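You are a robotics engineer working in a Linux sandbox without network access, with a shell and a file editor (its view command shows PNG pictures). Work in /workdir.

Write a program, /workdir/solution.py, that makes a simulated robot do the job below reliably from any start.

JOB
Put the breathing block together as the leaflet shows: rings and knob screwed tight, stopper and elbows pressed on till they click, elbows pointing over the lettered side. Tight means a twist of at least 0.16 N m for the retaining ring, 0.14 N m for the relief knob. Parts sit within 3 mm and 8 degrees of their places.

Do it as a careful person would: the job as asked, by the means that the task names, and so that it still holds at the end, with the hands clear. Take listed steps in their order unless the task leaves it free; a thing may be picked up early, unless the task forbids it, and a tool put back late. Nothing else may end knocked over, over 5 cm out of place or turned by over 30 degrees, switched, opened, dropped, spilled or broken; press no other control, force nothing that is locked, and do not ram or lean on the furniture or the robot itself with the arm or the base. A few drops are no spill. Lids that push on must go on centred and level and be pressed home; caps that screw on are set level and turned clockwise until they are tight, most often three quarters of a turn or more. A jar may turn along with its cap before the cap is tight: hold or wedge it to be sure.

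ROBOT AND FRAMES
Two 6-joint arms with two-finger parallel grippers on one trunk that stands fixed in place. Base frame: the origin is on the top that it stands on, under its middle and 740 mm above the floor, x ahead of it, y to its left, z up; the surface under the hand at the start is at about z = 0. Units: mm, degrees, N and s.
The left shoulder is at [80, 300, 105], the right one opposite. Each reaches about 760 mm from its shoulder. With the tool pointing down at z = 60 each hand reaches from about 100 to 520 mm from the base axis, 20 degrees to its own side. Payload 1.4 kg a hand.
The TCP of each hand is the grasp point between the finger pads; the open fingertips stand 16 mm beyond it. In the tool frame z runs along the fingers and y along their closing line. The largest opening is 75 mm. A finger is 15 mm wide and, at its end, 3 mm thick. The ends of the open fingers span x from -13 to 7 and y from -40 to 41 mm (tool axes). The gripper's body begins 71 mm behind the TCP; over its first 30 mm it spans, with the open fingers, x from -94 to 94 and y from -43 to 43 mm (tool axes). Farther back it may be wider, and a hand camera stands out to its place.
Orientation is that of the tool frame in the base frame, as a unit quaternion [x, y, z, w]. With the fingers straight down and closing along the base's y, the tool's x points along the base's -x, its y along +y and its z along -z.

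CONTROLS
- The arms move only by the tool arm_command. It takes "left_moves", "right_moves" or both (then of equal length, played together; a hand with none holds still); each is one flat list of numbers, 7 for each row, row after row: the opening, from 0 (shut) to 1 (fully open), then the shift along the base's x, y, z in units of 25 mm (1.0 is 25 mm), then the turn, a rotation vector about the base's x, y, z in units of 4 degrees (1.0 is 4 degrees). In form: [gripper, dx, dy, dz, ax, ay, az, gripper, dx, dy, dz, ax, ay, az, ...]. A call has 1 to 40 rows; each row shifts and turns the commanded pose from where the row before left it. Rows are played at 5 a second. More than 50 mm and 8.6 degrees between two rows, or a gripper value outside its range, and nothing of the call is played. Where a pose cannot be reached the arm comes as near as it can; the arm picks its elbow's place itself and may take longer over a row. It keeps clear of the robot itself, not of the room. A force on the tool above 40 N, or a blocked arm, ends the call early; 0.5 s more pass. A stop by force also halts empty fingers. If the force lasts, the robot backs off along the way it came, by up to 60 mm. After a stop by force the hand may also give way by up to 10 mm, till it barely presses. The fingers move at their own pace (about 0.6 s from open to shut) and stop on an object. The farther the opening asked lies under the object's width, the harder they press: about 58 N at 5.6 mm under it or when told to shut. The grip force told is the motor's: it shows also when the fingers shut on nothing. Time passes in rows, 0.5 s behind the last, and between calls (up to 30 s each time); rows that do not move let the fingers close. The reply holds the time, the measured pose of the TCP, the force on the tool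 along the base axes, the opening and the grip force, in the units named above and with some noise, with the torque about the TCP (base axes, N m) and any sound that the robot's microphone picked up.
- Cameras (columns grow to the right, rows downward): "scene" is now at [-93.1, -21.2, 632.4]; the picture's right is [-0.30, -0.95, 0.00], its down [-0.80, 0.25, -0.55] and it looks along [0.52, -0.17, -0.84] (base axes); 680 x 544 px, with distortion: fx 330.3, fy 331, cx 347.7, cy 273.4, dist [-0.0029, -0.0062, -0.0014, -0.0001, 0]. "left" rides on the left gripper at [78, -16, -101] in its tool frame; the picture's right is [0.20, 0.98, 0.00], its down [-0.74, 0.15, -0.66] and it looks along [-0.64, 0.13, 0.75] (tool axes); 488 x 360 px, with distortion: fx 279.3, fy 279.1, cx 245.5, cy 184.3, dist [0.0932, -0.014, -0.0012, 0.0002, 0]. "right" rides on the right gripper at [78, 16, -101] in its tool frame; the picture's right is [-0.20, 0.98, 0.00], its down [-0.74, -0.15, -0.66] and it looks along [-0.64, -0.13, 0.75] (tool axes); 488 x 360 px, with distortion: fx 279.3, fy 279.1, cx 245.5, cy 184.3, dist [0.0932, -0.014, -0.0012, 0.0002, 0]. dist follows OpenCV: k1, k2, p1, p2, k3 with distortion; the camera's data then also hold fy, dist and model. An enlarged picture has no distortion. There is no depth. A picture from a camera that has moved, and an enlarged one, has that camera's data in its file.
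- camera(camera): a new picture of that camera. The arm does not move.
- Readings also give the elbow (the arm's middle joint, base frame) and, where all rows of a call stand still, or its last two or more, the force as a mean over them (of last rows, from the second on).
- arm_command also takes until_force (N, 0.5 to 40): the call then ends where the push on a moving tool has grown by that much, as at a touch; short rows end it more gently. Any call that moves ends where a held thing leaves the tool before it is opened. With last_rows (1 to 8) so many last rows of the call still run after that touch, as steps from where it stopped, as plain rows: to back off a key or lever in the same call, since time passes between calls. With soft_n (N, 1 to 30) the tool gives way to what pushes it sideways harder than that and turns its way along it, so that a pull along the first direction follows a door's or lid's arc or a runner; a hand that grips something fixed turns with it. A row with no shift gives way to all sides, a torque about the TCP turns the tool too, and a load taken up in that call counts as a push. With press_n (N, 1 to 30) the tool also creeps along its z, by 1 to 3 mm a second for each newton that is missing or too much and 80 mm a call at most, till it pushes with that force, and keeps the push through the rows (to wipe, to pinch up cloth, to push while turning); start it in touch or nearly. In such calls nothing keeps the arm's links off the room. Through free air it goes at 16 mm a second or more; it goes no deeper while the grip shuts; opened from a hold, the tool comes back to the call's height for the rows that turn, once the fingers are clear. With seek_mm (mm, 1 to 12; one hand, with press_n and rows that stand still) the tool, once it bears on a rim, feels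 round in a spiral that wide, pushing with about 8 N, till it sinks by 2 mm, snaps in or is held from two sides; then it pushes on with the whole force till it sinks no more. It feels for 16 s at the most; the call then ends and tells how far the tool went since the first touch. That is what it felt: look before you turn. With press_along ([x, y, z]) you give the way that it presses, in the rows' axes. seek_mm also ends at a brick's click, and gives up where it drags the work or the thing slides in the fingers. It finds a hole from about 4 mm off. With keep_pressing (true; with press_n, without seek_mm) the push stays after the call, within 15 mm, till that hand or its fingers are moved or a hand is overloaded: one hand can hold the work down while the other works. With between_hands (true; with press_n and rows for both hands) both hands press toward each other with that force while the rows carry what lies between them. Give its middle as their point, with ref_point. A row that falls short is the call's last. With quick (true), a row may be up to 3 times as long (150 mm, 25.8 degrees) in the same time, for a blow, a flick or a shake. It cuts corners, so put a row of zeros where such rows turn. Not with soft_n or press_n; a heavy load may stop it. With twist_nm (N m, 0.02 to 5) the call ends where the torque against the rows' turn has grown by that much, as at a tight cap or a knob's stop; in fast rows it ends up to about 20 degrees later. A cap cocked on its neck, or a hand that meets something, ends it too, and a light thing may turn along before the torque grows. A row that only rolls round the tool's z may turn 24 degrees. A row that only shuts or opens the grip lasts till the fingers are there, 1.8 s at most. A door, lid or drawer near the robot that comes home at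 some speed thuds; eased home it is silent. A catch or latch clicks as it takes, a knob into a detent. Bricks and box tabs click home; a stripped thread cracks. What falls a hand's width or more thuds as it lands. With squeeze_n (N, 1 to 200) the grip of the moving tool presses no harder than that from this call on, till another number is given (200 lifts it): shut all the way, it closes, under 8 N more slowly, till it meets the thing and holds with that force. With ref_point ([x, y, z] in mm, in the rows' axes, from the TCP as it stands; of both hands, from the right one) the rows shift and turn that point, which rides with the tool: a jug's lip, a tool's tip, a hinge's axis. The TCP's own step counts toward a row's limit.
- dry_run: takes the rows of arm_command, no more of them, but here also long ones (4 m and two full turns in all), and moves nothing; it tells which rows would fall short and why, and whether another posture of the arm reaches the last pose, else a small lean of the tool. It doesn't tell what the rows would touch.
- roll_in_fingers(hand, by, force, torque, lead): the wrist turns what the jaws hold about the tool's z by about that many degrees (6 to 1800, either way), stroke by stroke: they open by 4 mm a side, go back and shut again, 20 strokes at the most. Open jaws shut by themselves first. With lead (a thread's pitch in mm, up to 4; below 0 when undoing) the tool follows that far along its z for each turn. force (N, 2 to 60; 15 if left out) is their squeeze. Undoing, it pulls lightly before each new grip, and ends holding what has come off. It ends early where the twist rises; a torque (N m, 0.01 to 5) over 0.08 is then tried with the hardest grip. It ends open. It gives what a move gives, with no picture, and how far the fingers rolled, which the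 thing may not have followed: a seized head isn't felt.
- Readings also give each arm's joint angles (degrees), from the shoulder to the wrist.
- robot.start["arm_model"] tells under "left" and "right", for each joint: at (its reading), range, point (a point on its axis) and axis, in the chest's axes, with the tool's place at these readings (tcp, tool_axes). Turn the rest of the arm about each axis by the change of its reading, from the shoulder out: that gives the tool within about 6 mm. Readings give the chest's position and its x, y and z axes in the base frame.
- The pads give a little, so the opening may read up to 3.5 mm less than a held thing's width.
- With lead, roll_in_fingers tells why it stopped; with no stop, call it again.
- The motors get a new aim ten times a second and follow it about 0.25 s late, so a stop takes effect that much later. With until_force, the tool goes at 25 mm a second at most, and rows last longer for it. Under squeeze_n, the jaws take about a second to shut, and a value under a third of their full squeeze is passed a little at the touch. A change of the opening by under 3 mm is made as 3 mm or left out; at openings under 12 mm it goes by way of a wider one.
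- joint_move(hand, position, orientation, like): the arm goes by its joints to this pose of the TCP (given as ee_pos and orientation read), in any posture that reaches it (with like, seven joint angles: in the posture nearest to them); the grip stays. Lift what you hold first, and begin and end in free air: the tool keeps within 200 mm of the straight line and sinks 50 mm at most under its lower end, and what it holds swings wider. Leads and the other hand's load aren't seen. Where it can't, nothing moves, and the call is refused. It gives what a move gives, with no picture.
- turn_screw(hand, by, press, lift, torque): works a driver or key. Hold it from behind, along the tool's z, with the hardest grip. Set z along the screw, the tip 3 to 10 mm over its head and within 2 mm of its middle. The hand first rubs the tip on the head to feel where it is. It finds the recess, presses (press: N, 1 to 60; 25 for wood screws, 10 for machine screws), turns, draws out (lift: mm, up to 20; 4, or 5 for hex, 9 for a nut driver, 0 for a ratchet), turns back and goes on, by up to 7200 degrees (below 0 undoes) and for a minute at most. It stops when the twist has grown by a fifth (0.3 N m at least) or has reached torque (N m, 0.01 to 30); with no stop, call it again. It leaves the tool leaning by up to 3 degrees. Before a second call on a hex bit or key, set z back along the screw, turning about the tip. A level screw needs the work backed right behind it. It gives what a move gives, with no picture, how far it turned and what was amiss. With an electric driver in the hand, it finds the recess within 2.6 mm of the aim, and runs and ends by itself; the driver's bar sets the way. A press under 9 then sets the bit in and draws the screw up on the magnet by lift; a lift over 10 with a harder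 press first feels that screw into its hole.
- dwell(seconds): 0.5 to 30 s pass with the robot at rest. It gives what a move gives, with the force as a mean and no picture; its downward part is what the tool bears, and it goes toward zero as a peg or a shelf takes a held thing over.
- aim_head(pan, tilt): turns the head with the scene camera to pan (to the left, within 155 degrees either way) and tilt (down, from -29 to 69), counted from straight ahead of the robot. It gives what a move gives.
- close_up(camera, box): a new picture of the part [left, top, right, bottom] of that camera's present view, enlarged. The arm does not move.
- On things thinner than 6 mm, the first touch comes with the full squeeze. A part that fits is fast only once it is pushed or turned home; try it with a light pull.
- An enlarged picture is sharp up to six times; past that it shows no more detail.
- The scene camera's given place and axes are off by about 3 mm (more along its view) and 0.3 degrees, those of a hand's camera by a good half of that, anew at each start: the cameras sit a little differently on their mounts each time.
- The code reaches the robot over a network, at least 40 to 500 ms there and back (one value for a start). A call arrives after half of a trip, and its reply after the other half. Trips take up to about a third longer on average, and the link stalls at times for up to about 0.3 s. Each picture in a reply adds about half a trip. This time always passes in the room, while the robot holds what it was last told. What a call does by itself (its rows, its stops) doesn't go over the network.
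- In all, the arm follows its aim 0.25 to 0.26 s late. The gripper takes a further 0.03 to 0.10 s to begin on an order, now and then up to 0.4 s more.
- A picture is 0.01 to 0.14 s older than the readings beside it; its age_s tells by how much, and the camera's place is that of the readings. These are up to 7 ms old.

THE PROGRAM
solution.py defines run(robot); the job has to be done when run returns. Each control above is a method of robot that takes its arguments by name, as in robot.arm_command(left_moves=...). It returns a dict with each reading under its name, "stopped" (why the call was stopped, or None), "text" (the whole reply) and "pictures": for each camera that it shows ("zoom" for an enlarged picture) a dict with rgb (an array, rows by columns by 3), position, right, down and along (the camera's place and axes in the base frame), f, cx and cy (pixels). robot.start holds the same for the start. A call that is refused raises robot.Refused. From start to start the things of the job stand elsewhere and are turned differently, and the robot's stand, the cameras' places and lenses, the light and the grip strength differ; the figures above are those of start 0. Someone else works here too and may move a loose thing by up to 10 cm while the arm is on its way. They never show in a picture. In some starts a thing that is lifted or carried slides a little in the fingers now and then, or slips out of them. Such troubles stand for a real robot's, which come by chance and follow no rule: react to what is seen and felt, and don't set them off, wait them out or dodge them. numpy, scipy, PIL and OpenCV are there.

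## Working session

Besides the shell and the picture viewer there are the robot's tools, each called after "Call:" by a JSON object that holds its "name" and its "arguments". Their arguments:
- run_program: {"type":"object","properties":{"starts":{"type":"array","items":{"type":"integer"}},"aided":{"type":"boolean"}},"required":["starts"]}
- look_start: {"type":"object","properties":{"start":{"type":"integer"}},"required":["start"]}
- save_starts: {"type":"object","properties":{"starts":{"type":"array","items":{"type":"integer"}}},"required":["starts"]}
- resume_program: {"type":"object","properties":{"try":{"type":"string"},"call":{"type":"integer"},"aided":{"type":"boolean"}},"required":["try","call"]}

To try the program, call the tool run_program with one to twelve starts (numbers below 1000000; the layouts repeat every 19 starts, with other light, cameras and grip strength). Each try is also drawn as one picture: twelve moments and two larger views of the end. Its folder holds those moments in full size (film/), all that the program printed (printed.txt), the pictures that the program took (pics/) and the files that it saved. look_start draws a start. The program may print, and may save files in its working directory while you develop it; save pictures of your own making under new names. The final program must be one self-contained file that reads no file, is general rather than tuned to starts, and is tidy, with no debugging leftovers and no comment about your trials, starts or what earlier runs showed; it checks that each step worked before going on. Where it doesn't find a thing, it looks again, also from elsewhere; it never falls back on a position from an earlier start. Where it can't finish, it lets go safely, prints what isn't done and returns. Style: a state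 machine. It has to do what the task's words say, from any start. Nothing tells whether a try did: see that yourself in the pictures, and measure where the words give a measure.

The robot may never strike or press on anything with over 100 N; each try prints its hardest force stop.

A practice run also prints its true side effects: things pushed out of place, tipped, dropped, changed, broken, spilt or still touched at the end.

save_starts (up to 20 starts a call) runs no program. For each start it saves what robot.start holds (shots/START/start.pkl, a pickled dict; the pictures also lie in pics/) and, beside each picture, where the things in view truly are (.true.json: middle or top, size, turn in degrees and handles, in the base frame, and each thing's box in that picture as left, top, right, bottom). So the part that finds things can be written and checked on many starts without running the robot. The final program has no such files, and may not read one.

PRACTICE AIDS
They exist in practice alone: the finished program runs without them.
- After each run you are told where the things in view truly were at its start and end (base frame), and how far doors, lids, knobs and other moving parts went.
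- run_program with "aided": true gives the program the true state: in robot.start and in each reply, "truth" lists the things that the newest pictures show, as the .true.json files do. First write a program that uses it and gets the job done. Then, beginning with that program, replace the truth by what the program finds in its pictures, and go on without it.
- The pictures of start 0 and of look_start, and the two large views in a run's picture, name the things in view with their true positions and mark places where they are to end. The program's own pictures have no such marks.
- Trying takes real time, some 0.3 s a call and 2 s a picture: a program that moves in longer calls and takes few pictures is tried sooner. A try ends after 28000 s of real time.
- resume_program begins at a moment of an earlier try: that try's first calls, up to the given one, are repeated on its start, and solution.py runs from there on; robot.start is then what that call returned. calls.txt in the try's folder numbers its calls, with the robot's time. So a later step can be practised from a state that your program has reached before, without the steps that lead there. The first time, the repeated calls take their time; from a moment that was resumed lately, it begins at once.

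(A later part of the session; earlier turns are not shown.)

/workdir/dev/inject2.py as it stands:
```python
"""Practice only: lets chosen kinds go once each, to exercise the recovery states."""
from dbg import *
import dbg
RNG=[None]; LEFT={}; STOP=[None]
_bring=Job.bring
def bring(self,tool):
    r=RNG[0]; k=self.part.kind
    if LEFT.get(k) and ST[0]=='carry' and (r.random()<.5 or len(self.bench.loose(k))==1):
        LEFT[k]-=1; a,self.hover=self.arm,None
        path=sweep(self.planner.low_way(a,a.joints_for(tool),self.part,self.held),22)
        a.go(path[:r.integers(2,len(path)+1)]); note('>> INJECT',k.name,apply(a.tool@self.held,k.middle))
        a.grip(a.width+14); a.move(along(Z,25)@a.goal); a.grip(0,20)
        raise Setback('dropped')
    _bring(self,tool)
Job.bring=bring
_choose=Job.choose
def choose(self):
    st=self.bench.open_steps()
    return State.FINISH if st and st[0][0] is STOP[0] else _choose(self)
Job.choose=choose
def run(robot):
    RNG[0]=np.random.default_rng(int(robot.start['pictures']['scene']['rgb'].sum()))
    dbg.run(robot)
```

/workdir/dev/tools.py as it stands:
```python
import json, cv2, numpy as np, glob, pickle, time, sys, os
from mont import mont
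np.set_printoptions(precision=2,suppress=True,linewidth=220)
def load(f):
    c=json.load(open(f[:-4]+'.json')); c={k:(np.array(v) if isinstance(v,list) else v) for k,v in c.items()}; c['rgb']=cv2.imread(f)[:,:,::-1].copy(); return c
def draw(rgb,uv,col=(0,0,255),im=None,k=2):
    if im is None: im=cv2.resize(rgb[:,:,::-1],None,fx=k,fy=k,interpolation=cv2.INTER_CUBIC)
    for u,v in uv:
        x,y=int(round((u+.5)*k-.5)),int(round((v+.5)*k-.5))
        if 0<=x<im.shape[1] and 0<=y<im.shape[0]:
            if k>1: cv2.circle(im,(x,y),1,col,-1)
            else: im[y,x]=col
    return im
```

```bash
cd /workdir && ls && wc -l src/* && cat dev/dbg.py && cat build.sh && cat solution.py
```

```text
build.sh
dev
pics
runs
shots
solution.py
src
start0
tmp
    95 src/a_geometry.py
   146 src/b_shapes.py
   249 src/c_vision.py
   119 src/d_parts.py
   227 src/e_arm.py
   153 src/f_bench.py
   276 src/g_survey.py
   241 src/h_plan.py
   462 src/i_job.py
  1968 total
from core import *
import core, pickle, time, traceback, os, resource
from tools import draw, mont
np.set_printoptions(precision=2,suppress=True,linewidth=200)
N=[0]; BEN=[]; J=[None]; T0=time.time(); ST=['']
def fmt(x):
    if isinstance(x,np.ndarray): return '['+' '.join('%.1f'%v for v in x.ravel())+']'
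    return '%.2f'%x if isinstance(x,(float,np.floating)) else str(x)
def note(*a): open('notes.txt','a').write(' '.join(map(fmt,a))+'\n')
def shot(view,shape,place,label,extra=None):
    os.makedirs('ov',exist_ok=True); N[0]+=1
    im=draw(view.picture['rgb'],view.outline(shape,place,1.5)[1],k=1); cv2.putText(im,'%d %s'%(N[0],label),(4,350),0,.5,(0,0,255)); cv2.imwrite('ov/%03d.jpg'%N[0],im)
    pic=dict(view.picture); pic['rgb']=cv2.imencode('.jpg',pic['rgb'],[1,97])[1]
    pickle.dump((pic,view.place,view.covers,place,label,extra),open('ov/%03d.pkl'%N[0],'wb')); return '#%d'%N[0]
_sight=core.sight; LAST=[]
def sight2(view,guess,*a,**k):
    p=_sight(view,guess,*a,**k)
    if guess.port: note('  mounted',guess.kind.name,p.merit,change(guess.place,p.place))
    if ST[0] not in ('survey','search'): LAST.append((view,guess.place,p))
    return p
core.sight=sight2
_loc=View.locate; LB=[]
def loc(self,shape,guess,*a,**k):
    f=_loc(self,shape,guess,*a,**k)
    if getattr(shape,'pieces',[0])[0] is BLOCK: LB[:]=[(self,guess,f,shape)]
    return f
View.locate=loc
def after(cls,name,post,pre=None):
    f=getattr(cls,name)
    def g(self,*a,**k):
        if pre: pre(self,*a,**k)
        r=None
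        try: r=f(self,*a,**k); return r
        finally:
            try: post and post(self,r,*a,**k)
            except Exception: note('dbg error',traceback.format_exc())
    setattr(cls,name,g)
CALLS=[0]
for st in State:
    n=st.name.lower()
    if hasattr(Job,n):
        def pre(self,n=n): ST[0]=n; J[0]=self; note(n.upper(),'call',CALLS[0],'t',max(a.reply['t'] for a in self.arms),'real',int(time.time()-T0),'cpu',int(time.process_time()),'mb',resource.getrusage(0).ru_maxrss//1024)
        after(Job,n,None,pre)
def p_part(self,r,*a):
    v,g,p=LAST[0]; note('  part',p.merit,change(g,p.place),shot(v,p.kind.shape,p.place,p.kind.name+' part',g)); LAST.clear()
after(Job,'see_part',p_part,lambda s,*a:LAST.clear())
after(Survey,'reconsider',lambda s,r,v,h:note('  recon',r.kind.name,h.merit,r.merit,r.middle,r.lean,shot(v,r.kind.shape,r.place,r.kind.name+' recon')))
def p_held(self,r):
    if not LAST: return
    v,g,p=LAST[0]; H=v.covers[0].place@self.held; note('  held',' '.join('%.2f'%x[2].merit for x in LAST),change(g,H),'w',self.arm.width,shot(v,p.kind.shape,H,p.kind.name+' held',g)); LAST.clear()
after(Job,'see_held',p_held,lambda s:LAST.clear())
def p_block(self,r,**k):
    v,g,f,sh=LB[0]; P=PORTS[self.plan.port].place@along(Z,55); note('  block',f.score,change(g@P,f.place@P),'foot',self.foot() if self.held is not None else '',shot(v,sh,f.place,'block',(g,sh)))
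after(Job,'see_block',p_block)
def p_check(self,r):
    if not LAST: return
    v,g,p=LAST[0]; note('  check',p.kind.name,p.merit,change(g,p.place),shot(v,p.kind.shape,p.place,p.kind.name+' check',g)); LAST.clear()
after(Job,'check',p_check,lambda s:LAST.clear())
def p_play(self,r,aims,**k):
    j=J[0]
    for l in self.reply['text'].split('\n'):
        if 'short' in l or 'reach' in l: note('>> TEXT',l[:300])
    if ST[0] in ('insert','screw','press','align','unscrew') and j.held is not None: note('   ',j.foot(),'F',self.force,'M',self.moment[2],'spin',int(j.spin),'w',self.width,r or '',self.reply.get('heard') or '')
    elif ST[0] in ('grasp','set_down') or r or self.reply.get('heard') or norm(change(self.goal,self.tool)[:3])>4: note('    miss',change(self.goal,self.tool)[:3],'z',apply(self.tool,TIP)[2],'F',self.force,'w',self.width,r or '',self.reply.get('heard') or '')
after(Arm,'play',p_play)
after(Arm,'calibrate',lambda s,r,x:note('  cal',s.side,r,s.errors if len(x)>3 else ''))
def p_update(self,r):
    b=self.bench; BEN.append((b.block,b.trays,b.leaflet,[(KINDS.index(p.kind),p.place,p.merit,p.port) for p in b.parts])); pickle.dump(BEN,open('bench.pkl','wb'))
    if b.block is not None: note('  block',b.block[:2,3],yaw_of(b.block),len(b.trays),b.leaflet is not None,'views',len(self.views),'weak',[(p.kind.name,round(p.merit,2),round(p.lean),p.port) for p in b.parts if p.merit<.78 or p.lean],'lack',[k.name for k in b.lacking()])
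after(Survey,'update',p_update)
def p_plan(self,r,*a):
    if r and r.arm: note('  PLAN',r.part.kind.name,r.arm.side,'cost',r.cost,'at',r.part.middle,'turn',r.turn,'tilt',r.tilt,r.port,'lean',r.part.lean,*((r.stand.middle,r.stand.lean) if r.stand is not None else ()))
after(Planner,'plan',p_plan)
class Count:
    def __init__(s,r): s._r=r
    def __getattr__(s,n):
        a=getattr(s._r,n)
        if n in ('arm_command','camera','close_up','aim_head','dwell','joint_move'): CALLS[0]+=1
        return a
def run(robot):
    try: core.run(Count(robot))
    except Exception: note(traceback.format_exc()); raise SystemExit(1)
core.print=lambda *a:note('>>',*a)
#!/bin/bash
cd /workdir; cat src/*.py > dev/core.py
import sys; sys.path.insert(0,'/workdir/dev')
from inject2 import *
LEFT.update({DISC:1,DOME:1}); STOP[0]=RING
```

```bash
cd /workdir && cat src/e_arm.py
```

```text
# ---------------------------------------------------------------------------------- the arms

LIMITS = np.array([(-145, 145), (-80, 110), (22, 165), (-82, 82), (-75, 75), (-113, 113)], float)
WRIST, TIP = np.array([(-44, 0, -166.3), (0, 0, 14.5)])         # in the tool frame
UPPER_ARM, FOREARM, PALM, CROOK = 264, 252.3, 74, 13.75
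FRICTION = np.array([0.15, 0.15, 0.15, 0.45, 0.5, 0.55])         # degrees by which a moving joint trails
ROW_UNITS = np.array([25, 25, 25, 4, 4, 4])
FULL_OPENING = 75
RISE, PARKED = np.array([(0, -5, 0, 0, 0, 0), (140, 30, 50, 70, 0, 0)], float)
FOLDED = (-12, 97, 68, 0)                                        # shoulder, elbow, nod and sway
TRUNK = ((0, 0, 700, 60), (0, 0, 50, 95))                        # as upright cylinders: x, y, top and radius


def slant(degrees):
    return np.multiply.outer(np.sin(np.radians(degrees)), X) + np.multiply.outer(np.cos(np.radians(degrees)), Z)


def forward(joints):
    """Tool pose over the arm's foot for these joint angles."""
    swing, shoulder, elbow, nod, sway, roll = np.moveaxis(joints, -1, 0)
    pitch = shoulder + elbow + nod
    wrist = (20, 0, 105.1) + UPPER_ARM * slant(shoulder) + FOREARM * slant(shoulder + elbow - CROOK) + PALM * slant(pitch)
    return about(Z, swing) @ pose(wrist) @ about(Y, pitch) @ about(X, sway) @ about(Z, roll) @ pose(-WRIST)


def inverse(tool):
    """Joint angles for a tool pose over the arm's foot. Out of reach, the elbow stays at its limit."""
    wrist = apply(tool, WRIST)
    swing = bearing(wrist)
    local = about(Z, -swing) @ tool
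    pitch = np.degrees(np.arctan2(local[..., 0, 2], local[..., 2, 2])) % 360
    span = apply(local, WRIST) - (20, 0, 105.1) - PALM * slant(pitch)
    cosine = ((span ** 2).sum(-1) - UPPER_ARM ** 2 - FOREARM ** 2) / (2 * UPPER_ARM * FOREARM)
    elbow = np.clip(np.degrees(np.arccos(np.clip(cosine, -1, 1))) + CROOK, *LIMITS[2])
    shoulder = bearing(span[..., ::-2]) - bearing((UPPER_ARM * Z + FOREARM * slant(elbow - CROOK))[..., ::-2])
    sway = -np.degrees(np.arcsin(np.clip(local[..., 1, 2], -1, 1)))
    return np.stack([swing, shoulder, elbow, pitch - shoulder - elbow, sway, bearing(local[..., 1, 1::-1])], -1)


def leeway(joints):
    """Degrees left to the nearest joint limit."""
    return np.minimum(joints - LIMITS[:, 0], LIMITS[:, 1] - joints).min(-1)


def hand(yaw, tilt):
    """Tool orientation with a level closing line, whose fingers lean from straight down toward a bearing."""
    return about(Z, yaw) @ about(Y, 180 - np.asarray(tilt, float))


def sweep(stations, pace=42):
    """Rows of joint angles that pass through stations, at so many mm a row, and ease off at both ends."""
    fine = np.vstack([np.linspace(a, b, 30) for a, b in zip(stations, stations[1:])])
    tools = forward(fine)
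    steps = change(tools[:-1], tools[1:])
    rows = np.r_[0, np.maximum(norm(steps[:, :3], axis=1) / pace, norm(steps[:, 3:], axis=1) / 7).cumsum()]
    count = int(rows[-1]) + 3
    paces = np.minimum(np.minimum(np.arange(count), np.arange(count)[::-1]) + 1, 3)
    return np.array([np.interp(paces.cumsum() / paces.sum() * rows[-1], rows, angle) for angle in fine.T]).T


class Arm:
    """One arm. It keeps a model of where the tool truly is for given readings, and moves by that model."""
    # Likely errors: joint zeros, sag of three joints, backlash of the swing, pose of the foot, pose of the tool.
    DOUBT = np.r_[[2.0] * 6, [0.7] * 3, 0.1, [4.0] * 3, 0.6, 0.6, 0.1, [1.5] * 3, [0.3] * 3]

    def __init__(self, robot, side):
        self.robot, self.side = robot, side
        self.outward = 1 if side == "left" else -1
        self.signs = np.array([-self.outward, 1, 1, 1, -self.outward, -self.outward])
        self.foot = pose(np.multiply(robot.start["arm_model"][side]["point"][0], (1, 1, 0)))
        self.errors, self.backlash = np.zeros(len(self.DOUBT)), 0.0
        self.joints, self.opening = np.zeros(6), FULL_OPENING
        self.read(robot.start)
        self.aim_at(self.joints)
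        self.picture, self.calibrated = robot.start["pictures"][side], False
        self.mount = inv(self.tool) @ Lens(self.picture).place

    def read(self, reply):
        """Take in a reply. The rounded joint angles and the noisy tool pose are merged."""
        angles = (np.delete(reply[self.side + "_joint angles"], 2) - (0, 0, 0, 0, 90, 0)) * self.signs
        turn = Rotation.from_quat(reply[self.side + "_orientation"]).as_rotvec(degrees=True)
        noise = np.array([0.12, 0.12, 0.12, 0.06, 0.06, 0.06])
        miss = change(self.foot @ forward(angles), pose(reply[self.side + "_ee_pos"], turn)) / noise
        rates = self.rates(angles) / noise
        angles += np.linalg.solve(rates @ rates.T + np.eye(6) / 0.035 ** 2, rates @ miss)
        self.backlash = np.clip(self.backlash + (angles[0] - self.joints[0]) / 0.15, -1, 1)
        self.joints, self.reply = angles, reply
        self.width = reply[self.side + "_grip_width"]
        self.force, self.moment = np.array(reply[self.side + "_ft_force"]), np.array(reply[self.side + "_moment"])

    @staticmethod
    def rates(joints):
        """Shift and turn of the tool for a degree of each joint, one row for each."""
        return change(forward(joints), forward(joints + 0.01 * np.eye(6))) / 0.01

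    @staticmethod
    def bends(joints, errors):
        upper, fore, palm = np.moveaxis(np.sin(np.radians(joints[..., 1:4].cumsum(-1) - (0, CROOK, 0))), -1, 0)
        bends = errors[:6] + 0 * joints
        bends[..., 1:4] += errors[6:9] * np.stack([1.4 * upper + fore + 0.3 * palm, fore + 0.3 * palm, palm], -1)
        return bends

    def tool_at(self, joints, errors=None, backlash=0.0):
        errors = self.errors if errors is None else errors
        true = joints + self.bends(joints, errors)
        true[..., 0] -= (0.1 + errors[9]) * backlash
        return self.foot @ pose(errors[10:13], errors[13:16]) @ forward(true) @ pose(errors[16:19], errors[19:])

    def joints_for(self, tool):
        errors = self.errors
        true = inverse(inv(self.foot @ pose(errors[10:13], errors[13:16])) @ tool @ inv(pose(errors[16:19], errors[19:])))
        return true - self.bends(true - self.bends(true, errors), errors)

    @property
    def tool(self):
        return self.tool_at(self.joints, backlash=self.backlash)

    def calibrate(self, sightings):
        """Fit the errors to sightings, each of readings, backlash and the tool pose seen. Tell the misses."""
        joints, backlash, seen = map(np.array, zip(*sightings))

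        def misses(errors):
            miss = change(self.tool_at(joints, errors, backlash), seen) / (0.3, 0.3, 0.3, 0.15, 0.15, 0.15)
            return np.r_[miss.ravel(), errors / self.DOUBT]

        self.errors = least_squares(misses, self.errors, loss="soft_l1", f_scale=2.5).x
        return norm(change(self.tool_at(joints, backlash=backlash), seen)[:, :3], axis=1)

    def aim_at(self, joints):
        """Note that the robot's aim has been set anew."""
        self.aim, self.wanted, self.ways, self.lag = joints, joints, np.zeros(6), np.zeros(6)

    def play(self, aims, **options):
        """Send joint aims as rows, and tell why they were stopped, if they were."""
        for first in range(0, len(aims), 40):
            tools = forward(np.vstack([self.aim, aims[first:first + 40]]))
            rows = np.insert(change(tools[:-1], tools[1:]) / ROW_UNITS, 0, self.opening / FULL_OPENING, 1)
            try:
                self.read(self.robot.arm_command(**{self.side + "_moves": rows.ravel().tolist()}, **options))
            except self.robot.Refused as refusal:
                self.wanted = self.aim - self.lag
                return str(refusal)
            self.aim = aims[first:first + 40][-1]
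            short = norm(change(tools[-1], forward(self.joints))[:3]) > 16 + 2 * norm(self.force)
            if self.reply["stopped"] or short:
                self.aim_at(self.joints)
                return self.reply["stopped"] or "the arm fell short"
        return None

    def follow(self, path, **options):
        """Go through joint angles, leading each joint by its friction and its lasting lag."""
        aims = []
        for joints in path:
            self.ways = np.clip(self.ways + (joints - self.wanted) / FRICTION, -1, 1)
            self.wanted = joints
            aims.append(joints + self.lag + FRICTION * self.ways)
        return self.play(np.clip(aims + aims[-1:], *LIMITS.T), **options)

    def go(self, path, free=True):
        """Follow a path to its end. Moves in free air teach the lasting lag."""
        start = self.wanted
        stopped = self.follow(path)
        if stopped:
            raise Setback(stopped)
        if free:
            miss, rates = self.wanted - self.joints_for(self.tool), self.rates(self.joints)[:, :3]
            wrist = 0.3 * miss[3:] * (abs(self.wanted - start)[3:] > 3)
            rest = np.linalg.solve(rates[:3].T, np.clip(0.6 * miss @ rates, -3, 3) - wrist @ rates[3:])
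            self.lag = np.clip(self.lag + np.r_[rest, wrist], -3, 3)

    @property
    def goal(self):
        return self.tool_at(self.wanted)

    def move(self, goal, pace=12, free=True):
        """Go straight to a tool pose, at so many mm a row."""
        step = change(self.goal, goal)
        rows = int(max(norm(step[:3]) / pace, norm(step[3:]) / 6)) + 1
        self.go(self.joints_for(changed(self.goal, np.outer(np.arange(1, rows + 1) / rows, step))), free)

    def settle(self):
        """Repeat the last aim, with the lag that was learnt, till the tool is about there."""
        for _ in range(4):
            if norm(change(self.goal, self.tool)[:3]) > 2.5:
                self.go([self.wanted])

    def high_way(self, joints):
        """Stations that rise, fold the arm, swing it round high over the bench, and come down to joint angles."""
        start, end = ([angles, angles + RISE, np.r_[angles[0], FOLDED, angles[5]]] for angles in (self.wanted, joints))
        return start + end[::-1]

    def travel(self, joints):
        self.go(sweep(self.high_way(joints)))

    def park(self):
        """Get out of the way. Rows add up small errors in the robot's aim, which a move to a given pose clears."""
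        parked = PARKED * (self.outward, 1, 1, 1, 1, 1)
        if abs(self.wanted - parked).max() > 3:
            self.travel(parked)
            tool = self.foot @ forward(parked)
            with suppress(self.robot.Refused):
                self.read(self.robot.joint_move(hand=self.side, position=tool[:3, 3].tolist(),
                                                orientation=Rotation.from_matrix(tool[:3, :3]).as_quat().tolist()))
                self.aim_at(self.joints if self.reply["stopped"] else parked)

    def grip(self, opening, squeeze=200):
        self.opening = min(opening, FULL_OPENING)
        self.play(np.array([self.aim] * 2), squeeze_n=squeeze)

    def look(self, covers=(), point=None, radius=None):
        """A picture of the hand's camera, enlarged round a point if one is given."""
        place = self.tool @ self.mount
        if point is None:
            picture = self.robot.camera(camera=self.side)["pictures"][self.side]
        else:
            box = Lens(self.picture, place).box_round(point, radius)
            picture = self.robot.close_up(camera=self.side, box=box)["pictures"]["zoom"]
        return View(picture, place, [Placed(Fingers(self.width), self.tool), *covers])

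    def find_mount(self):
        """Correct the camera's place on the hand by where it sees the fingers."""
        view = View(self.look().picture, self.mount)
        fit = view.locate(Fingers(self.width), pose(), (2, 2, 2, 0.15, 0.15, 0.15), view.eye, 1.2)
        if fit.score > 0.4:
            self.mount = inv(fit.place) @ self.mount
```

```bash
cd /workdir && cat src/i_job.py
```

```text
# ---------------------------------------------------------------------------------- the job

State = Enum("State", "SURVEY CALIBRATE SEARCH CHOOSE APPROACH GRASP UNSCREW LIFT SET_DOWN CARRY ALIGN INSERT "
                      "SCREW PRESS RELEASE CHECK RECOVER FINISH DONE")


class Job:
    """The state machine. Each state is a method that returns the next state, or raises a Setback."""
    SEEN = 0.5                      # least merit of a part in a close look
    TOUCH, SHOVE = 5.5, 33          # upward force that tells a touch, and the most that a press fit is given
    SNUG, TIGHT, FIRM = 0.14, 0.28, 0.5     # twists as read, which have the joints' friction in them
    PITCH, THREAD = 2.4, 7.2        # of the screw caps, and how far over their rest they meet the thread
    NUDGES = ((0, 0), (0, 0), (1.3, 0), (-1.3, 0), (0, 1.3), (0, -1.3))
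    SETBACKS_A_STEP = 20            # a failed attempt counts twice, a change of grip once

    def __init__(self, robot):
        self.arms = [Arm(robot, side) for side in ("left", "right")]
        self.bench = Bench([arm.foot for arm in self.arms])
        self.surveyor, self.planner = Survey(robot, self.bench), Planner(self.bench, self.arms)
        self.plan = self.arm = self.part = None
        self.held = None        # pose of the gripped part in the tool frame
        self.hover = None       # height at which the lowered tool is clear of things again
        self.block = None       # the block as the working hand sees it
        self.spin = 0           # yaw of the gripped part on its port
        self.threaded = False   # whether the gripped cap may be on its thread
        self.misses = self.fumbles = self.setbacks = 0
        self.sought, self.fewest_open = [], np.inf

    def run(self):
        state = State.SURVEY
        while state is not State.DONE:
            try:
                state = getattr(self, state.name.lower())()
            except Setback as setback:
                print(f"{state.name}: {setback}")
                self.setbacks += 1
                state = State.RECOVER if self.setbacks < 1.5 * self.SETBACKS_A_STEP else State.FINISH

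    # ------------------------------------------------------------------ looking round and choosing

    def survey(self):
        for arm in self.arms:
            arm.park()
        if self.setbacks > self.SETBACKS_A_STEP:
            return State.FINISH
        self.surveyor.update()
        return State.CHOOSE if all(arm.calibrated for arm in self.arms) else State.CALIBRATE

    def calibrate(self):
        """Learn where an arm truly is, from how its camera sees the block in several postures."""
        arm, block = next(arm for arm in self.arms if not arm.calibrated), self.bench.block
        looks = []
        for joints in self.planner.outlooks(arm, apply(block, Z * 50), 6):
            if looks:
                arm.go(sweep([arm.wanted, (arm.wanted + joints) / 2 + RISE, joints]))
            else:
                arm.travel(joints)
                arm.find_mount()
            looks.append((arm.joints, arm.backlash, arm.tool, arm.look(self.bench.covers())))
        for shift, turn, count in ((20, 3, 1), (6, 1.5, 3), (3, 1, 6), (2, 0.5, 6)):
            sightings = []
            for joints, backlash, tool, view in looks:
                guess = tool @ inv(arm.tool_at(joints, backlash=backlash)) @ block
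                fit = view.locate(BLOCK, guess, (shift, shift, min(shift, 12), turn, turn, turn), Z * 50, 3, 3)
                sightings.append((fit.score, (joints, backlash, block @ inv(fit.place) @ tool)))
            sightings = [sighting for score, sighting in sorted(sightings, key=lambda s: -s[0])[:count] if score > 0.22]
            misses = arm.calibrate(sightings) if sightings else []
        if looks and (len(misses) < 4 or np.median(misses) > 1.5):
            arm.errors *= 0
            raise Setback(f"the {arm.side} hand does not see the block well")
        arm.calibrated = True
        return State.SURVEY

    def search(self):
        """Look with the hand cameras for parts that the scene camera does not show well: where it hints at them, then all over."""
        bench = self.bench
        spots = [thing[:3, 3] + X * shift for thing in (bench.block, *bench.trays) for shift in (90, -90)]
        for point, radius in [*product(self.surveyor.leads(self.sought), [100]), *product(spots, [300])]:
            arm = min(self.arms, key=lambda arm: abs(norm(point - arm.foot[:3, 3]) - 300))
            for joints in self.planner.outlooks(arm, point, 2):
                if set(self.sought) & set(bench.lacking(Survey.SURE)):
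                    arm.travel(joints)
                    self.surveyor.find_parts([arm.look((), point, radius)], hidden=True)
            arm.park()
        return State.CHOOSE

    def choose(self):
        steps = self.bench.open_steps()
        self.setbacks = 0 if len(steps) < self.fewest_open else self.setbacks + 1
        self.fewest_open = min(self.fewest_open, len(steps))
        if not steps:
            return State.FINISH
        kind = steps[0][0]
        doubtful = [kind] if self.setbacks > 2 and kind in self.bench.lacking(Survey.SURE) else []
        sought, self.sought = self.sought, self.bench.lacking() + doubtful
        if self.sought and self.sought != sought:
            return State.SEARCH
        if not self.bench.loose(kind):
            self.setbacks, self.sought = self.setbacks + 4, []
            raise Setback(f"no {kind.name} is to be seen")
        self.planner.variety = max(self.setbacks / 2 - 1, 0)
        for self.planner.daring in (0, 3, 6):
            self.plan = self.planner.plan(kind, [port for other, port in steps if other is kind])
            if self.plan.cost < np.inf:
                break
        else:
            self.surveyor.mistakes += map(copy, self.bench.loose(kind))
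            raise Setback(f"no hand can get at the {kind.name}")
        self.arm, self.part = self.plan.arm, self.plan.part
        self.part.place, self.block, self.misses = self.plan.place, self.bench.block, 0
        return State.APPROACH

    # ------------------------------------------------------------------ taking a part

    def approach(self):
        """Hover over the part, see just where it is, and suit the tilt of the hand to that."""
        arm, part, plan = self.arm, self.part, self.plan
        arm.opening = min(2 * part.kind.radius + 2 * SLACK, FULL_OPENING)
        arm.travel(arm.joints_for(self.at_part(self.rise() + HOVER)))
        self.hover = arm.goal[2, 3]
        self.see_part((5, 5, 3, 1, 1) if lean_of(part.place) < 5 else (5, 5, 4, 4, 4))
        costs = self.planner.grip_costs(arm, part)[grip_turns(part) == plan.turn][0]
        plan.tilt = TILTS[np.argmin(np.minimum(costs, 35) + 1.5 * abs(TILTS - plan.tilt))]
        arm.opening = min(grip_width(part) + SLACK, FULL_OPENING)
        arm.move(self.at_part(self.rise() + 3))
        arm.settle()
        self.see_part((1.5, 1.5, 1, 0.3, 0.3))
        return State.GRASP

    def grasp(self):
        arm, part = self.arm, self.part
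        for rise in (self.rise() - 4, 3, 0):
            arm.move(self.at_part(rise), 5, free=False)
            if arm.force[2] > self.TOUCH:
                if change(self.at_part(0), arm.tool)[2] < 4.5:
                    break
                raise Setback(f"the fingers met something beside the {part.kind.name}")
        fast = part.kind.joint != "loose" and self.bench.port_under(part)
        arm.grip(0, 200 if fast else 20)
        part.hidden = False
        if arm.width < part.kind.width - 5:
            self.surveyor.mistakes.append(copy(part))
        self.feel_held()
        held, pinch = inv(arm.tool) @ part.place, grip_place(part)[0]
        if part.lean and not part.kind.round:
            squared = aligning(held[:3, 1], held[:3, 1] * Y)
        else:
            squared = aligning(held[:3, 2], held[:3, 2] * (X + Z))
        self.held = pose(apply(held, pinch) * (X + Z)) @ squared @ pose(-apply(held, pinch)) @ held
        return State.UNSCREW if fast and part.kind.joint == "screw" else State.LIFT

    def unscrew(self):
        """Take off a cap that is not known to sit right: turn it back for as long as it resists a light pull."""
        arm = self.arm
        self.plan.port, self.threaded = self.bench.port_under(self.part), True
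        self.see_block()
        self.spin = yaw_of(inv(self.block) @ arm.tool @ self.held)
        last, first = self.stroke_ends()
        for _ in range(2 + int(1200 / (last - first))):
            height = self.foot()[2]
            arm.move(self.at_port(height + 9), 3, free=False)
            if arm.force[2] > -self.TOUCH and self.foot()[2] > height + 5:
                self.threaded = False
                return State.LIFT
            arm.move(self.at_port(height), 3, free=False)
            self.regrip(height, first)
            self.spin_to(last, height + 1, (last - first) / 360 * self.PITCH)
        raise Setback(f"the {self.part.kind.name} does not come off")

    def lift(self):
        self.arm.move(along(Z, self.hover - self.arm.goal[2, 3]) @ self.arm.goal, 8)
        self.see_held()
        return State.CARRY if self.plan.port else State.SET_DOWN

    def set_down(self):
        """Put the gripped part down on its planned spot, as nearly in the planned stance as the hand can."""
        arm, kind, stand = self.arm, self.part.kind, self.plan.stand
        floor = kind.lowest(stand.place)
        tools = hand(YAWS[:, None], TILTS)
        places = tools @ self.held
        tools[..., :3, 3] = stand.middle - apply(places, kind.middle)
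        tools[..., 2, 3] = [floor - kind.lowest(place) for place in places[0]]
        costs = self.planner.strain(arm, tools, arm.width + SLACK, self.rise() + HOVER, [self.part])
        askew = lean_of(inv(stand.place) @ places)
        costs += askew / 5 if stand.lean else self.planner.askew_cost(kind, askew)
        if not kind.round:
            costs += (wrapped(bearing(places[..., 1]) - bearing(stand.place[:, 1])) / 6) ** 2
        if costs.min() == np.inf:
            raise Setback(f"the {kind.name} can't be put down there")
        tool = tools[np.unravel_index(costs.argmin(), costs.shape)]
        self.bring(along(Z, 15) @ tool)
        self.hover = tool[2, 3] + self.rise() + HOVER
        with suppress(Setback):
            self.see_held()
        tool = along(Z, floor - kind.lowest(tool @ self.held)) @ tool
        arm.move(along(Z, 7) @ tool)
        unloaded = arm.force[2]
        for rise in np.arange(5, -8, -1.5):
            arm.move(along(Z, rise) @ tool, free=False)
            if arm.force[2] > max(unloaded + 2.5, 3.5):
                break
        self.let_go()
        print(f"The {kind.name} is put down for a new grip.")
        return State.SURVEY

    # ------------------------------------------------------------------ mounting it

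    def carry(self):
        kind, port = self.part.kind, self.plan.port
        spins = YAWS if kind.round else np.array([0, -2, 2])
        costs = self.planner.port_costs(self.arm, self.part, port, self.at_port(kind.rest, spins))
        if costs.min() == np.inf:
            raise Setback(f"the {kind.name} can't be mounted in this grip")
        self.spin = spins[np.argmin(costs + (0 if kind.round else abs(spins)))]
        tops = [part.kind.rest + part.kind.height for part in self.bench.stack(port)]
        self.bring(self.at_port(max([kind.entry + 5, *tops]) + 8))
        self.see_block()
        self.see_held()
        return State.ALIGN

    def align(self):
        """Come down over the port in steps, measuring the port and the part anew after each."""
        for gap in (7, 3):
            self.arm.move(self.at_port(self.part.kind.entry + gap), 6)
            self.arm.settle()
            self.see_held()
            self.see_block()
        miss = change(self.arm.tool, self.at_port(self.foot()[2]))
        if norm(self.foot()[:2]) > 3 or norm(miss[3:]) > 3:
            return self.try_again(f"the {self.part.kind.name} is not in line with its port")
        return State.INSERT

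    def insert(self):
        """Lower the part till it is all but home, or till it stands on something."""
        arm, kind = self.arm, self.part.kind
        end = {"loose": max(kind.rest + 1, PORTS[self.plan.port].top + 3 - self.tips()),
               "screw": kind.rest + self.THREAD + 1, "press": kind.rest + 5}[kind.joint]
        height = kind.entry + 3
        for stage in np.linspace(kind.entry - 3.5, min(end, kind.entry - 4), 2 + int((kind.entry - end) / 8)):
            arm.go(arm.joints_for(self.at_port(np.linspace(height, stage, 5)[1:])), free=False)
            height = stage
            if arm.force[2] > self.TOUCH or self.foot()[2] > height + 3:
                if self.foot()[2] < max(end + 1.5, kind.rest + 4.5):
                    break
                return self.try_again(f"the {kind.name} stands {self.foot()[2] - kind.rest:.0f} mm high")
        return {"loose": State.RELEASE, "screw": State.SCREW, "press": State.PRESS}[kind.joint]

    def screw(self):
        """Turn the cap clockwise under a light push: fast along its thread, slowly near the end, in small steps once snug."""
        arm, kind = self.arm, self.part.kind
        self.misses, self.threaded = 0, True
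        first, last = self.spin, self.stroke_ends()[1]
        turned, snug, twists = 0, 0, []
        arm.grip(0, 40)
        while turned < 2000:
            left = 360 * self.THREAD / self.PITCH - turned
            height = kind.rest + self.PITCH * max(left, 0) / 360
            if self.spin < last + 4:
                self.regrip(height, first)
            spin, angle = self.spin, 3 if snug else min(np.clip(left - 50, 10, 70), self.spin - last)
            stopped = self.spin_to(spin - angle, height - 2, -self.PITCH * angle / 360, 0.15 if angle > 10 else None)
            turned += max(spin - self.spin, 3)
            if angle <= 10 and arm.moment[2] > self.TIGHT:
                twists.append(arm.moment[2])
            if len(twists) > 10 or max(twists, default=0) > self.FIRM:
                print(f"The {kind.name} reads {max(twists):.2f} N m after {turned:.0f} degrees.")
                return State.RELEASE
            snug = 8 if stopped or arm.moment[2] > self.SNUG else max(snug - 1, 0)
        raise Setback(f"the {kind.name} does not get tight")

    def press(self):
        """Push the part down with a hard grip till it clicks."""
        arm, kind = self.arm, self.part.kind
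        arm.grip(0)
        for height in np.arange(kind.rest + 2, kind.rest - 40, -3):
            arm.move(self.at_port(height), free=False)
            clicked = arm.reply.get("heard") in ("snap", "click")
            if clicked or arm.force[2] > self.SHOVE:
                break
        arm.move(self.at_port(kind.rest), 4, free=False)
        if not clicked:
            return self.try_again(f"the {kind.name} did not click", 2)
        return State.RELEASE

    def release(self):
        self.hover = max(self.hover, self.arm.goal[2, 3] + self.rise() + 5)
        self.let_go()
        return State.CHECK

    def check(self):
        """See whether the part sits where it should. One that is fast and can't be seen well counts as home."""
        bench, part, port = self.bench, self.part, self.plan.port
        part.place = bench.seat_of(part.kind, port)
        with suppress(Setback):
            self.see_block()
        home = Part(part.kind, self.block @ inv(bench.block) @ part.place)
        view = self.arm.look([Placed(bench.block_shape(), self.block)], home.middle, part.kind.size + 12)
        seen = sight(view, home, (0.5, 0.5, 3, 2, 2), close=True)
        part.place = bench.block @ inv(self.block) @ seen.place
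        if not (bench.is_home(part, port) if seen.merit > self.SEEN else part.kind.joint != "loose"):
            raise Setback(f"the {part.kind.name} does not sit right on the {port} port")
        part.port = port
        print(f"The {part.kind.name} is on the {port} port.")
        return State.SURVEY

    # ------------------------------------------------------------------ setbacks and the end

    def recover(self):
        """Draw the hand back. A loose part that it still holds is put down on a free spot first."""
        arm, part = self.arm, self.part
        if self.held is not None and not self.threaded:
            self.withdraw()
            arm.grip(0, 20)
            spots = list(self.planner.free_spots(part, arm, arm))[self.fumbles:]
            if arm.width > 3 and spots:
                self.plan.port, self.misses, self.fumbles = None, 0, self.fumbles + 1
                self.plan.stand = Part(part.kind, pose(spots[0], Z * yaw_of(part.place)))
                return State.SET_DOWN
        if arm and arm.opening == 0:
            self.let_go()
        self.withdraw()
        return State.SURVEY

    def finish(self):
        with suppress(Setback):
            if self.arm and self.arm.opening == 0:
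                self.let_go()
            for arm in self.arms:
                arm.park()
        steps = self.bench.open_steps()
        for kind, port in steps:
            print(f"Not done: the {kind.name} on the {port} port.")
        if not steps:
            print("The breathing block is put together.")
        return State.DONE

    # ------------------------------------------------------------------ helpers of the states

    def rise(self):
        return self.planner.grip_depth(self.part)

    def at_part(self, rise):
        return along(Z, rise) @ self.planner.grasp(self.part, self.plan.turn, self.plan.tilt)

    def at_port(self, height, spin=None):
        """The tool pose that holds the part's foot at a height over its port. Each miss shifts the aim a little."""
        tool = (self.block @ PORTS[self.plan.port].place @ along(Z, height)
                @ about(Z, self.spin if spin is None else spin) @ inv(self.held))
        return tool @ pose((*self.NUDGES[self.misses], 0))

    def foot(self):
        """Where the foot of the gripped part is, from the table under its port."""
        return (inv(self.block @ PORTS[self.plan.port].place) @ self.arm.tool @ self.held)[:3, 3]

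    def tips(self):
        """Height of the fingertips over the foot of the gripped part."""
        return apply(inv(self.held), gripper_points(0))[:, 2].min()

    def bring(self, tool):
        """Carry the gripped part, low and slowly, till the tool is at a pose."""
        arm, self.hover = self.arm, None
        arm.go(sweep(self.planner.low_way(arm, arm.joints_for(tool), self.part, self.held), 22))
        self.hover = tool[2, 3]

    def stroke_ends(self):
        """The spins between which the hand can turn the cap on its port, the anticlockwise end first."""
        kind, port = self.part.kind, self.plan.port
        costs = self.planner.strain(self.arm, self.at_port(kind.rest, self.spin + YAWS), kind.width + 9, self.THREAD,
                                    [self.part, port, *self.bench.stack(port)])
        return self.spin + stroke_lengths(costs[::-1])[-1], self.spin - max(stroke_lengths(costs)[0], 20)

    def spin_to(self, spin, height, climb=0, twist=None):
        """Turn the hand about the port's axis. Tell whether a growing twist has stopped it."""
        shares = np.linspace(0, 1, 2 + int(abs(spin - self.spin) / 6.5))[1:]
        path = self.arm.joints_for(self.at_port(height + climb * shares, self.spin + (spin - self.spin) * shares))
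        stopped = self.arm.follow(path, **({"twist_nm": twist} if twist else {}))
        if stopped and "torque" not in stopped:
            raise Setback(stopped)
        self.spin = spin + wrapped(yaw_of(inv(self.block) @ self.arm.goal @ self.held) - spin)
        return bool(stopped)

    def regrip(self, height, spin):
        self.arm.grip(self.part.kind.width + 10)
        self.held = self.held @ along(Z, self.tips() - self.part.kind.hold)
        self.spin_to(spin, height)
        self.arm.settle()
        self.arm.grip(0, 40)
        self.feel_held()

    def try_again(self, trouble, tries=len(NUDGES)):
        if self.misses + 1 >= tries:
            raise Setback(trouble)
        print(f"Lifting to try again: {trouble}.")
        self.arm.move(along(Z, self.hover - self.arm.goal[2, 3]) @ self.arm.goal, 5)
        self.misses += 1
        self.see_held()
        return State.ALIGN

    def see_part(self, doubt):
        part = self.part
        covers = [Placed(BLOCK, self.bench.block), *self.bench.covers(part)]
        seen = sight(self.arm.look(covers, part.middle, part.kind.size + 2 * doubt[0] + 6), part, doubt, close=True)
        if seen.merit < self.SEEN or norm(change(part.place, seen.place)[3:]) > 25:
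            seen = self.surveyor.reconsider(self.arm.look(covers, part.middle, 100), part)
            seen.hidden = True
            self.surveyor.mistakes.append(copy(part))
            self.surveyor.keep_best([seen if other is part else other for other in self.bench.parts])
            raise Setback(f"the {part.kind.name} is not where it was")
        part.place = seen.place

    def feel_held(self):
        part, width = self.part, self.arm.width
        if not part.kind.width - 5 < width < grip_width(part) + 3:
            raise Setback(f"the fingers are {width:.0f} mm apart, which does not fit the {part.kind.name}")

    def see_held(self):
        """Measure how the part sits in the fingers. It takes a clearer sight to believe that it has slid."""
        arm, kind = self.arm, self.part.kind
        self.feel_held()
        picture = arm.look((), apply(arm.tool @ self.held, kind.middle), kind.size + 10).picture
        tool = about(Y, -lean_toward(self.held, 0))     # a pose of the tool in which the part is upright
        view, place = View(picture, tool @ arm.mount, [Placed(Fingers(arm.width), tool)]), tool @ self.held
        turn = 0 if kind.round else 2
        seen = sight(view, Part(kind, place), (1.5, 0.8, 1.5, 0.5, 2, turn), close=True)
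        slid = clearest(sight(view, Part(kind, changed(place, np.r_[0, 0, 0, Y * lean], Z * kind.hold)),
                              (4, 1, 5, 2, 6, 2 * turn), close=True) for lean in (-12, 0, 12))
        seen = slid if slid.merit > 1.15 * seen.merit else seen
        if seen.merit < (0.55 if norm(change(place, seen.place)) < 2.5 else 0.9) * self.SEEN:
            raise Setback(f"the {kind.name} does not sit in the fingers as it should")
        self.held = inv(tool) @ seen.place
        if norm(change(place, seen.place)[3:]) > 25:
            raise Setback(f"the {kind.name} has turned in the fingers")

    def see_block(self):
        """Measure where the block is from the hand, by its ports and what is mounted on them."""
        bench = self.bench
        place = self.part.place if self.held is None else self.arm.tool @ self.held
        middle = apply(PORTS[self.plan.port].place, Z * 55)
        view = self.arm.look([Placed(self.part.kind.shape, place)])
        fit = view.locate(bench.block_shape(), self.block, (2, 2, 0.7, 0.3, 0.3, 0.5), middle, 2.5)
        if fit.score < (0.12 if norm(apply(fit.place, middle) - apply(self.block, middle)) < 4 else 0.18):
            raise Setback("the block is not where it was")
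        self.block = fit.place

    def let_go(self):
        if self.held is not None:
            self.part.place, self.part.hidden = self.arm.tool @ self.held, False
        self.arm.grip(max(self.arm.width, grip_width(self.part)) + 9)
        self.held, self.threaded, self.fumbles = None, False, 0
        self.withdraw()

    def withdraw(self):
        """Go straight up from among the things."""
        hover, self.hover = self.hover, None
        if hover is not None:
            self.arm.move(along(Z, hover - self.arm.goal[2, 3]) @ self.arm.goal, 6)


def run(robot):
    Job(robot).run()
```

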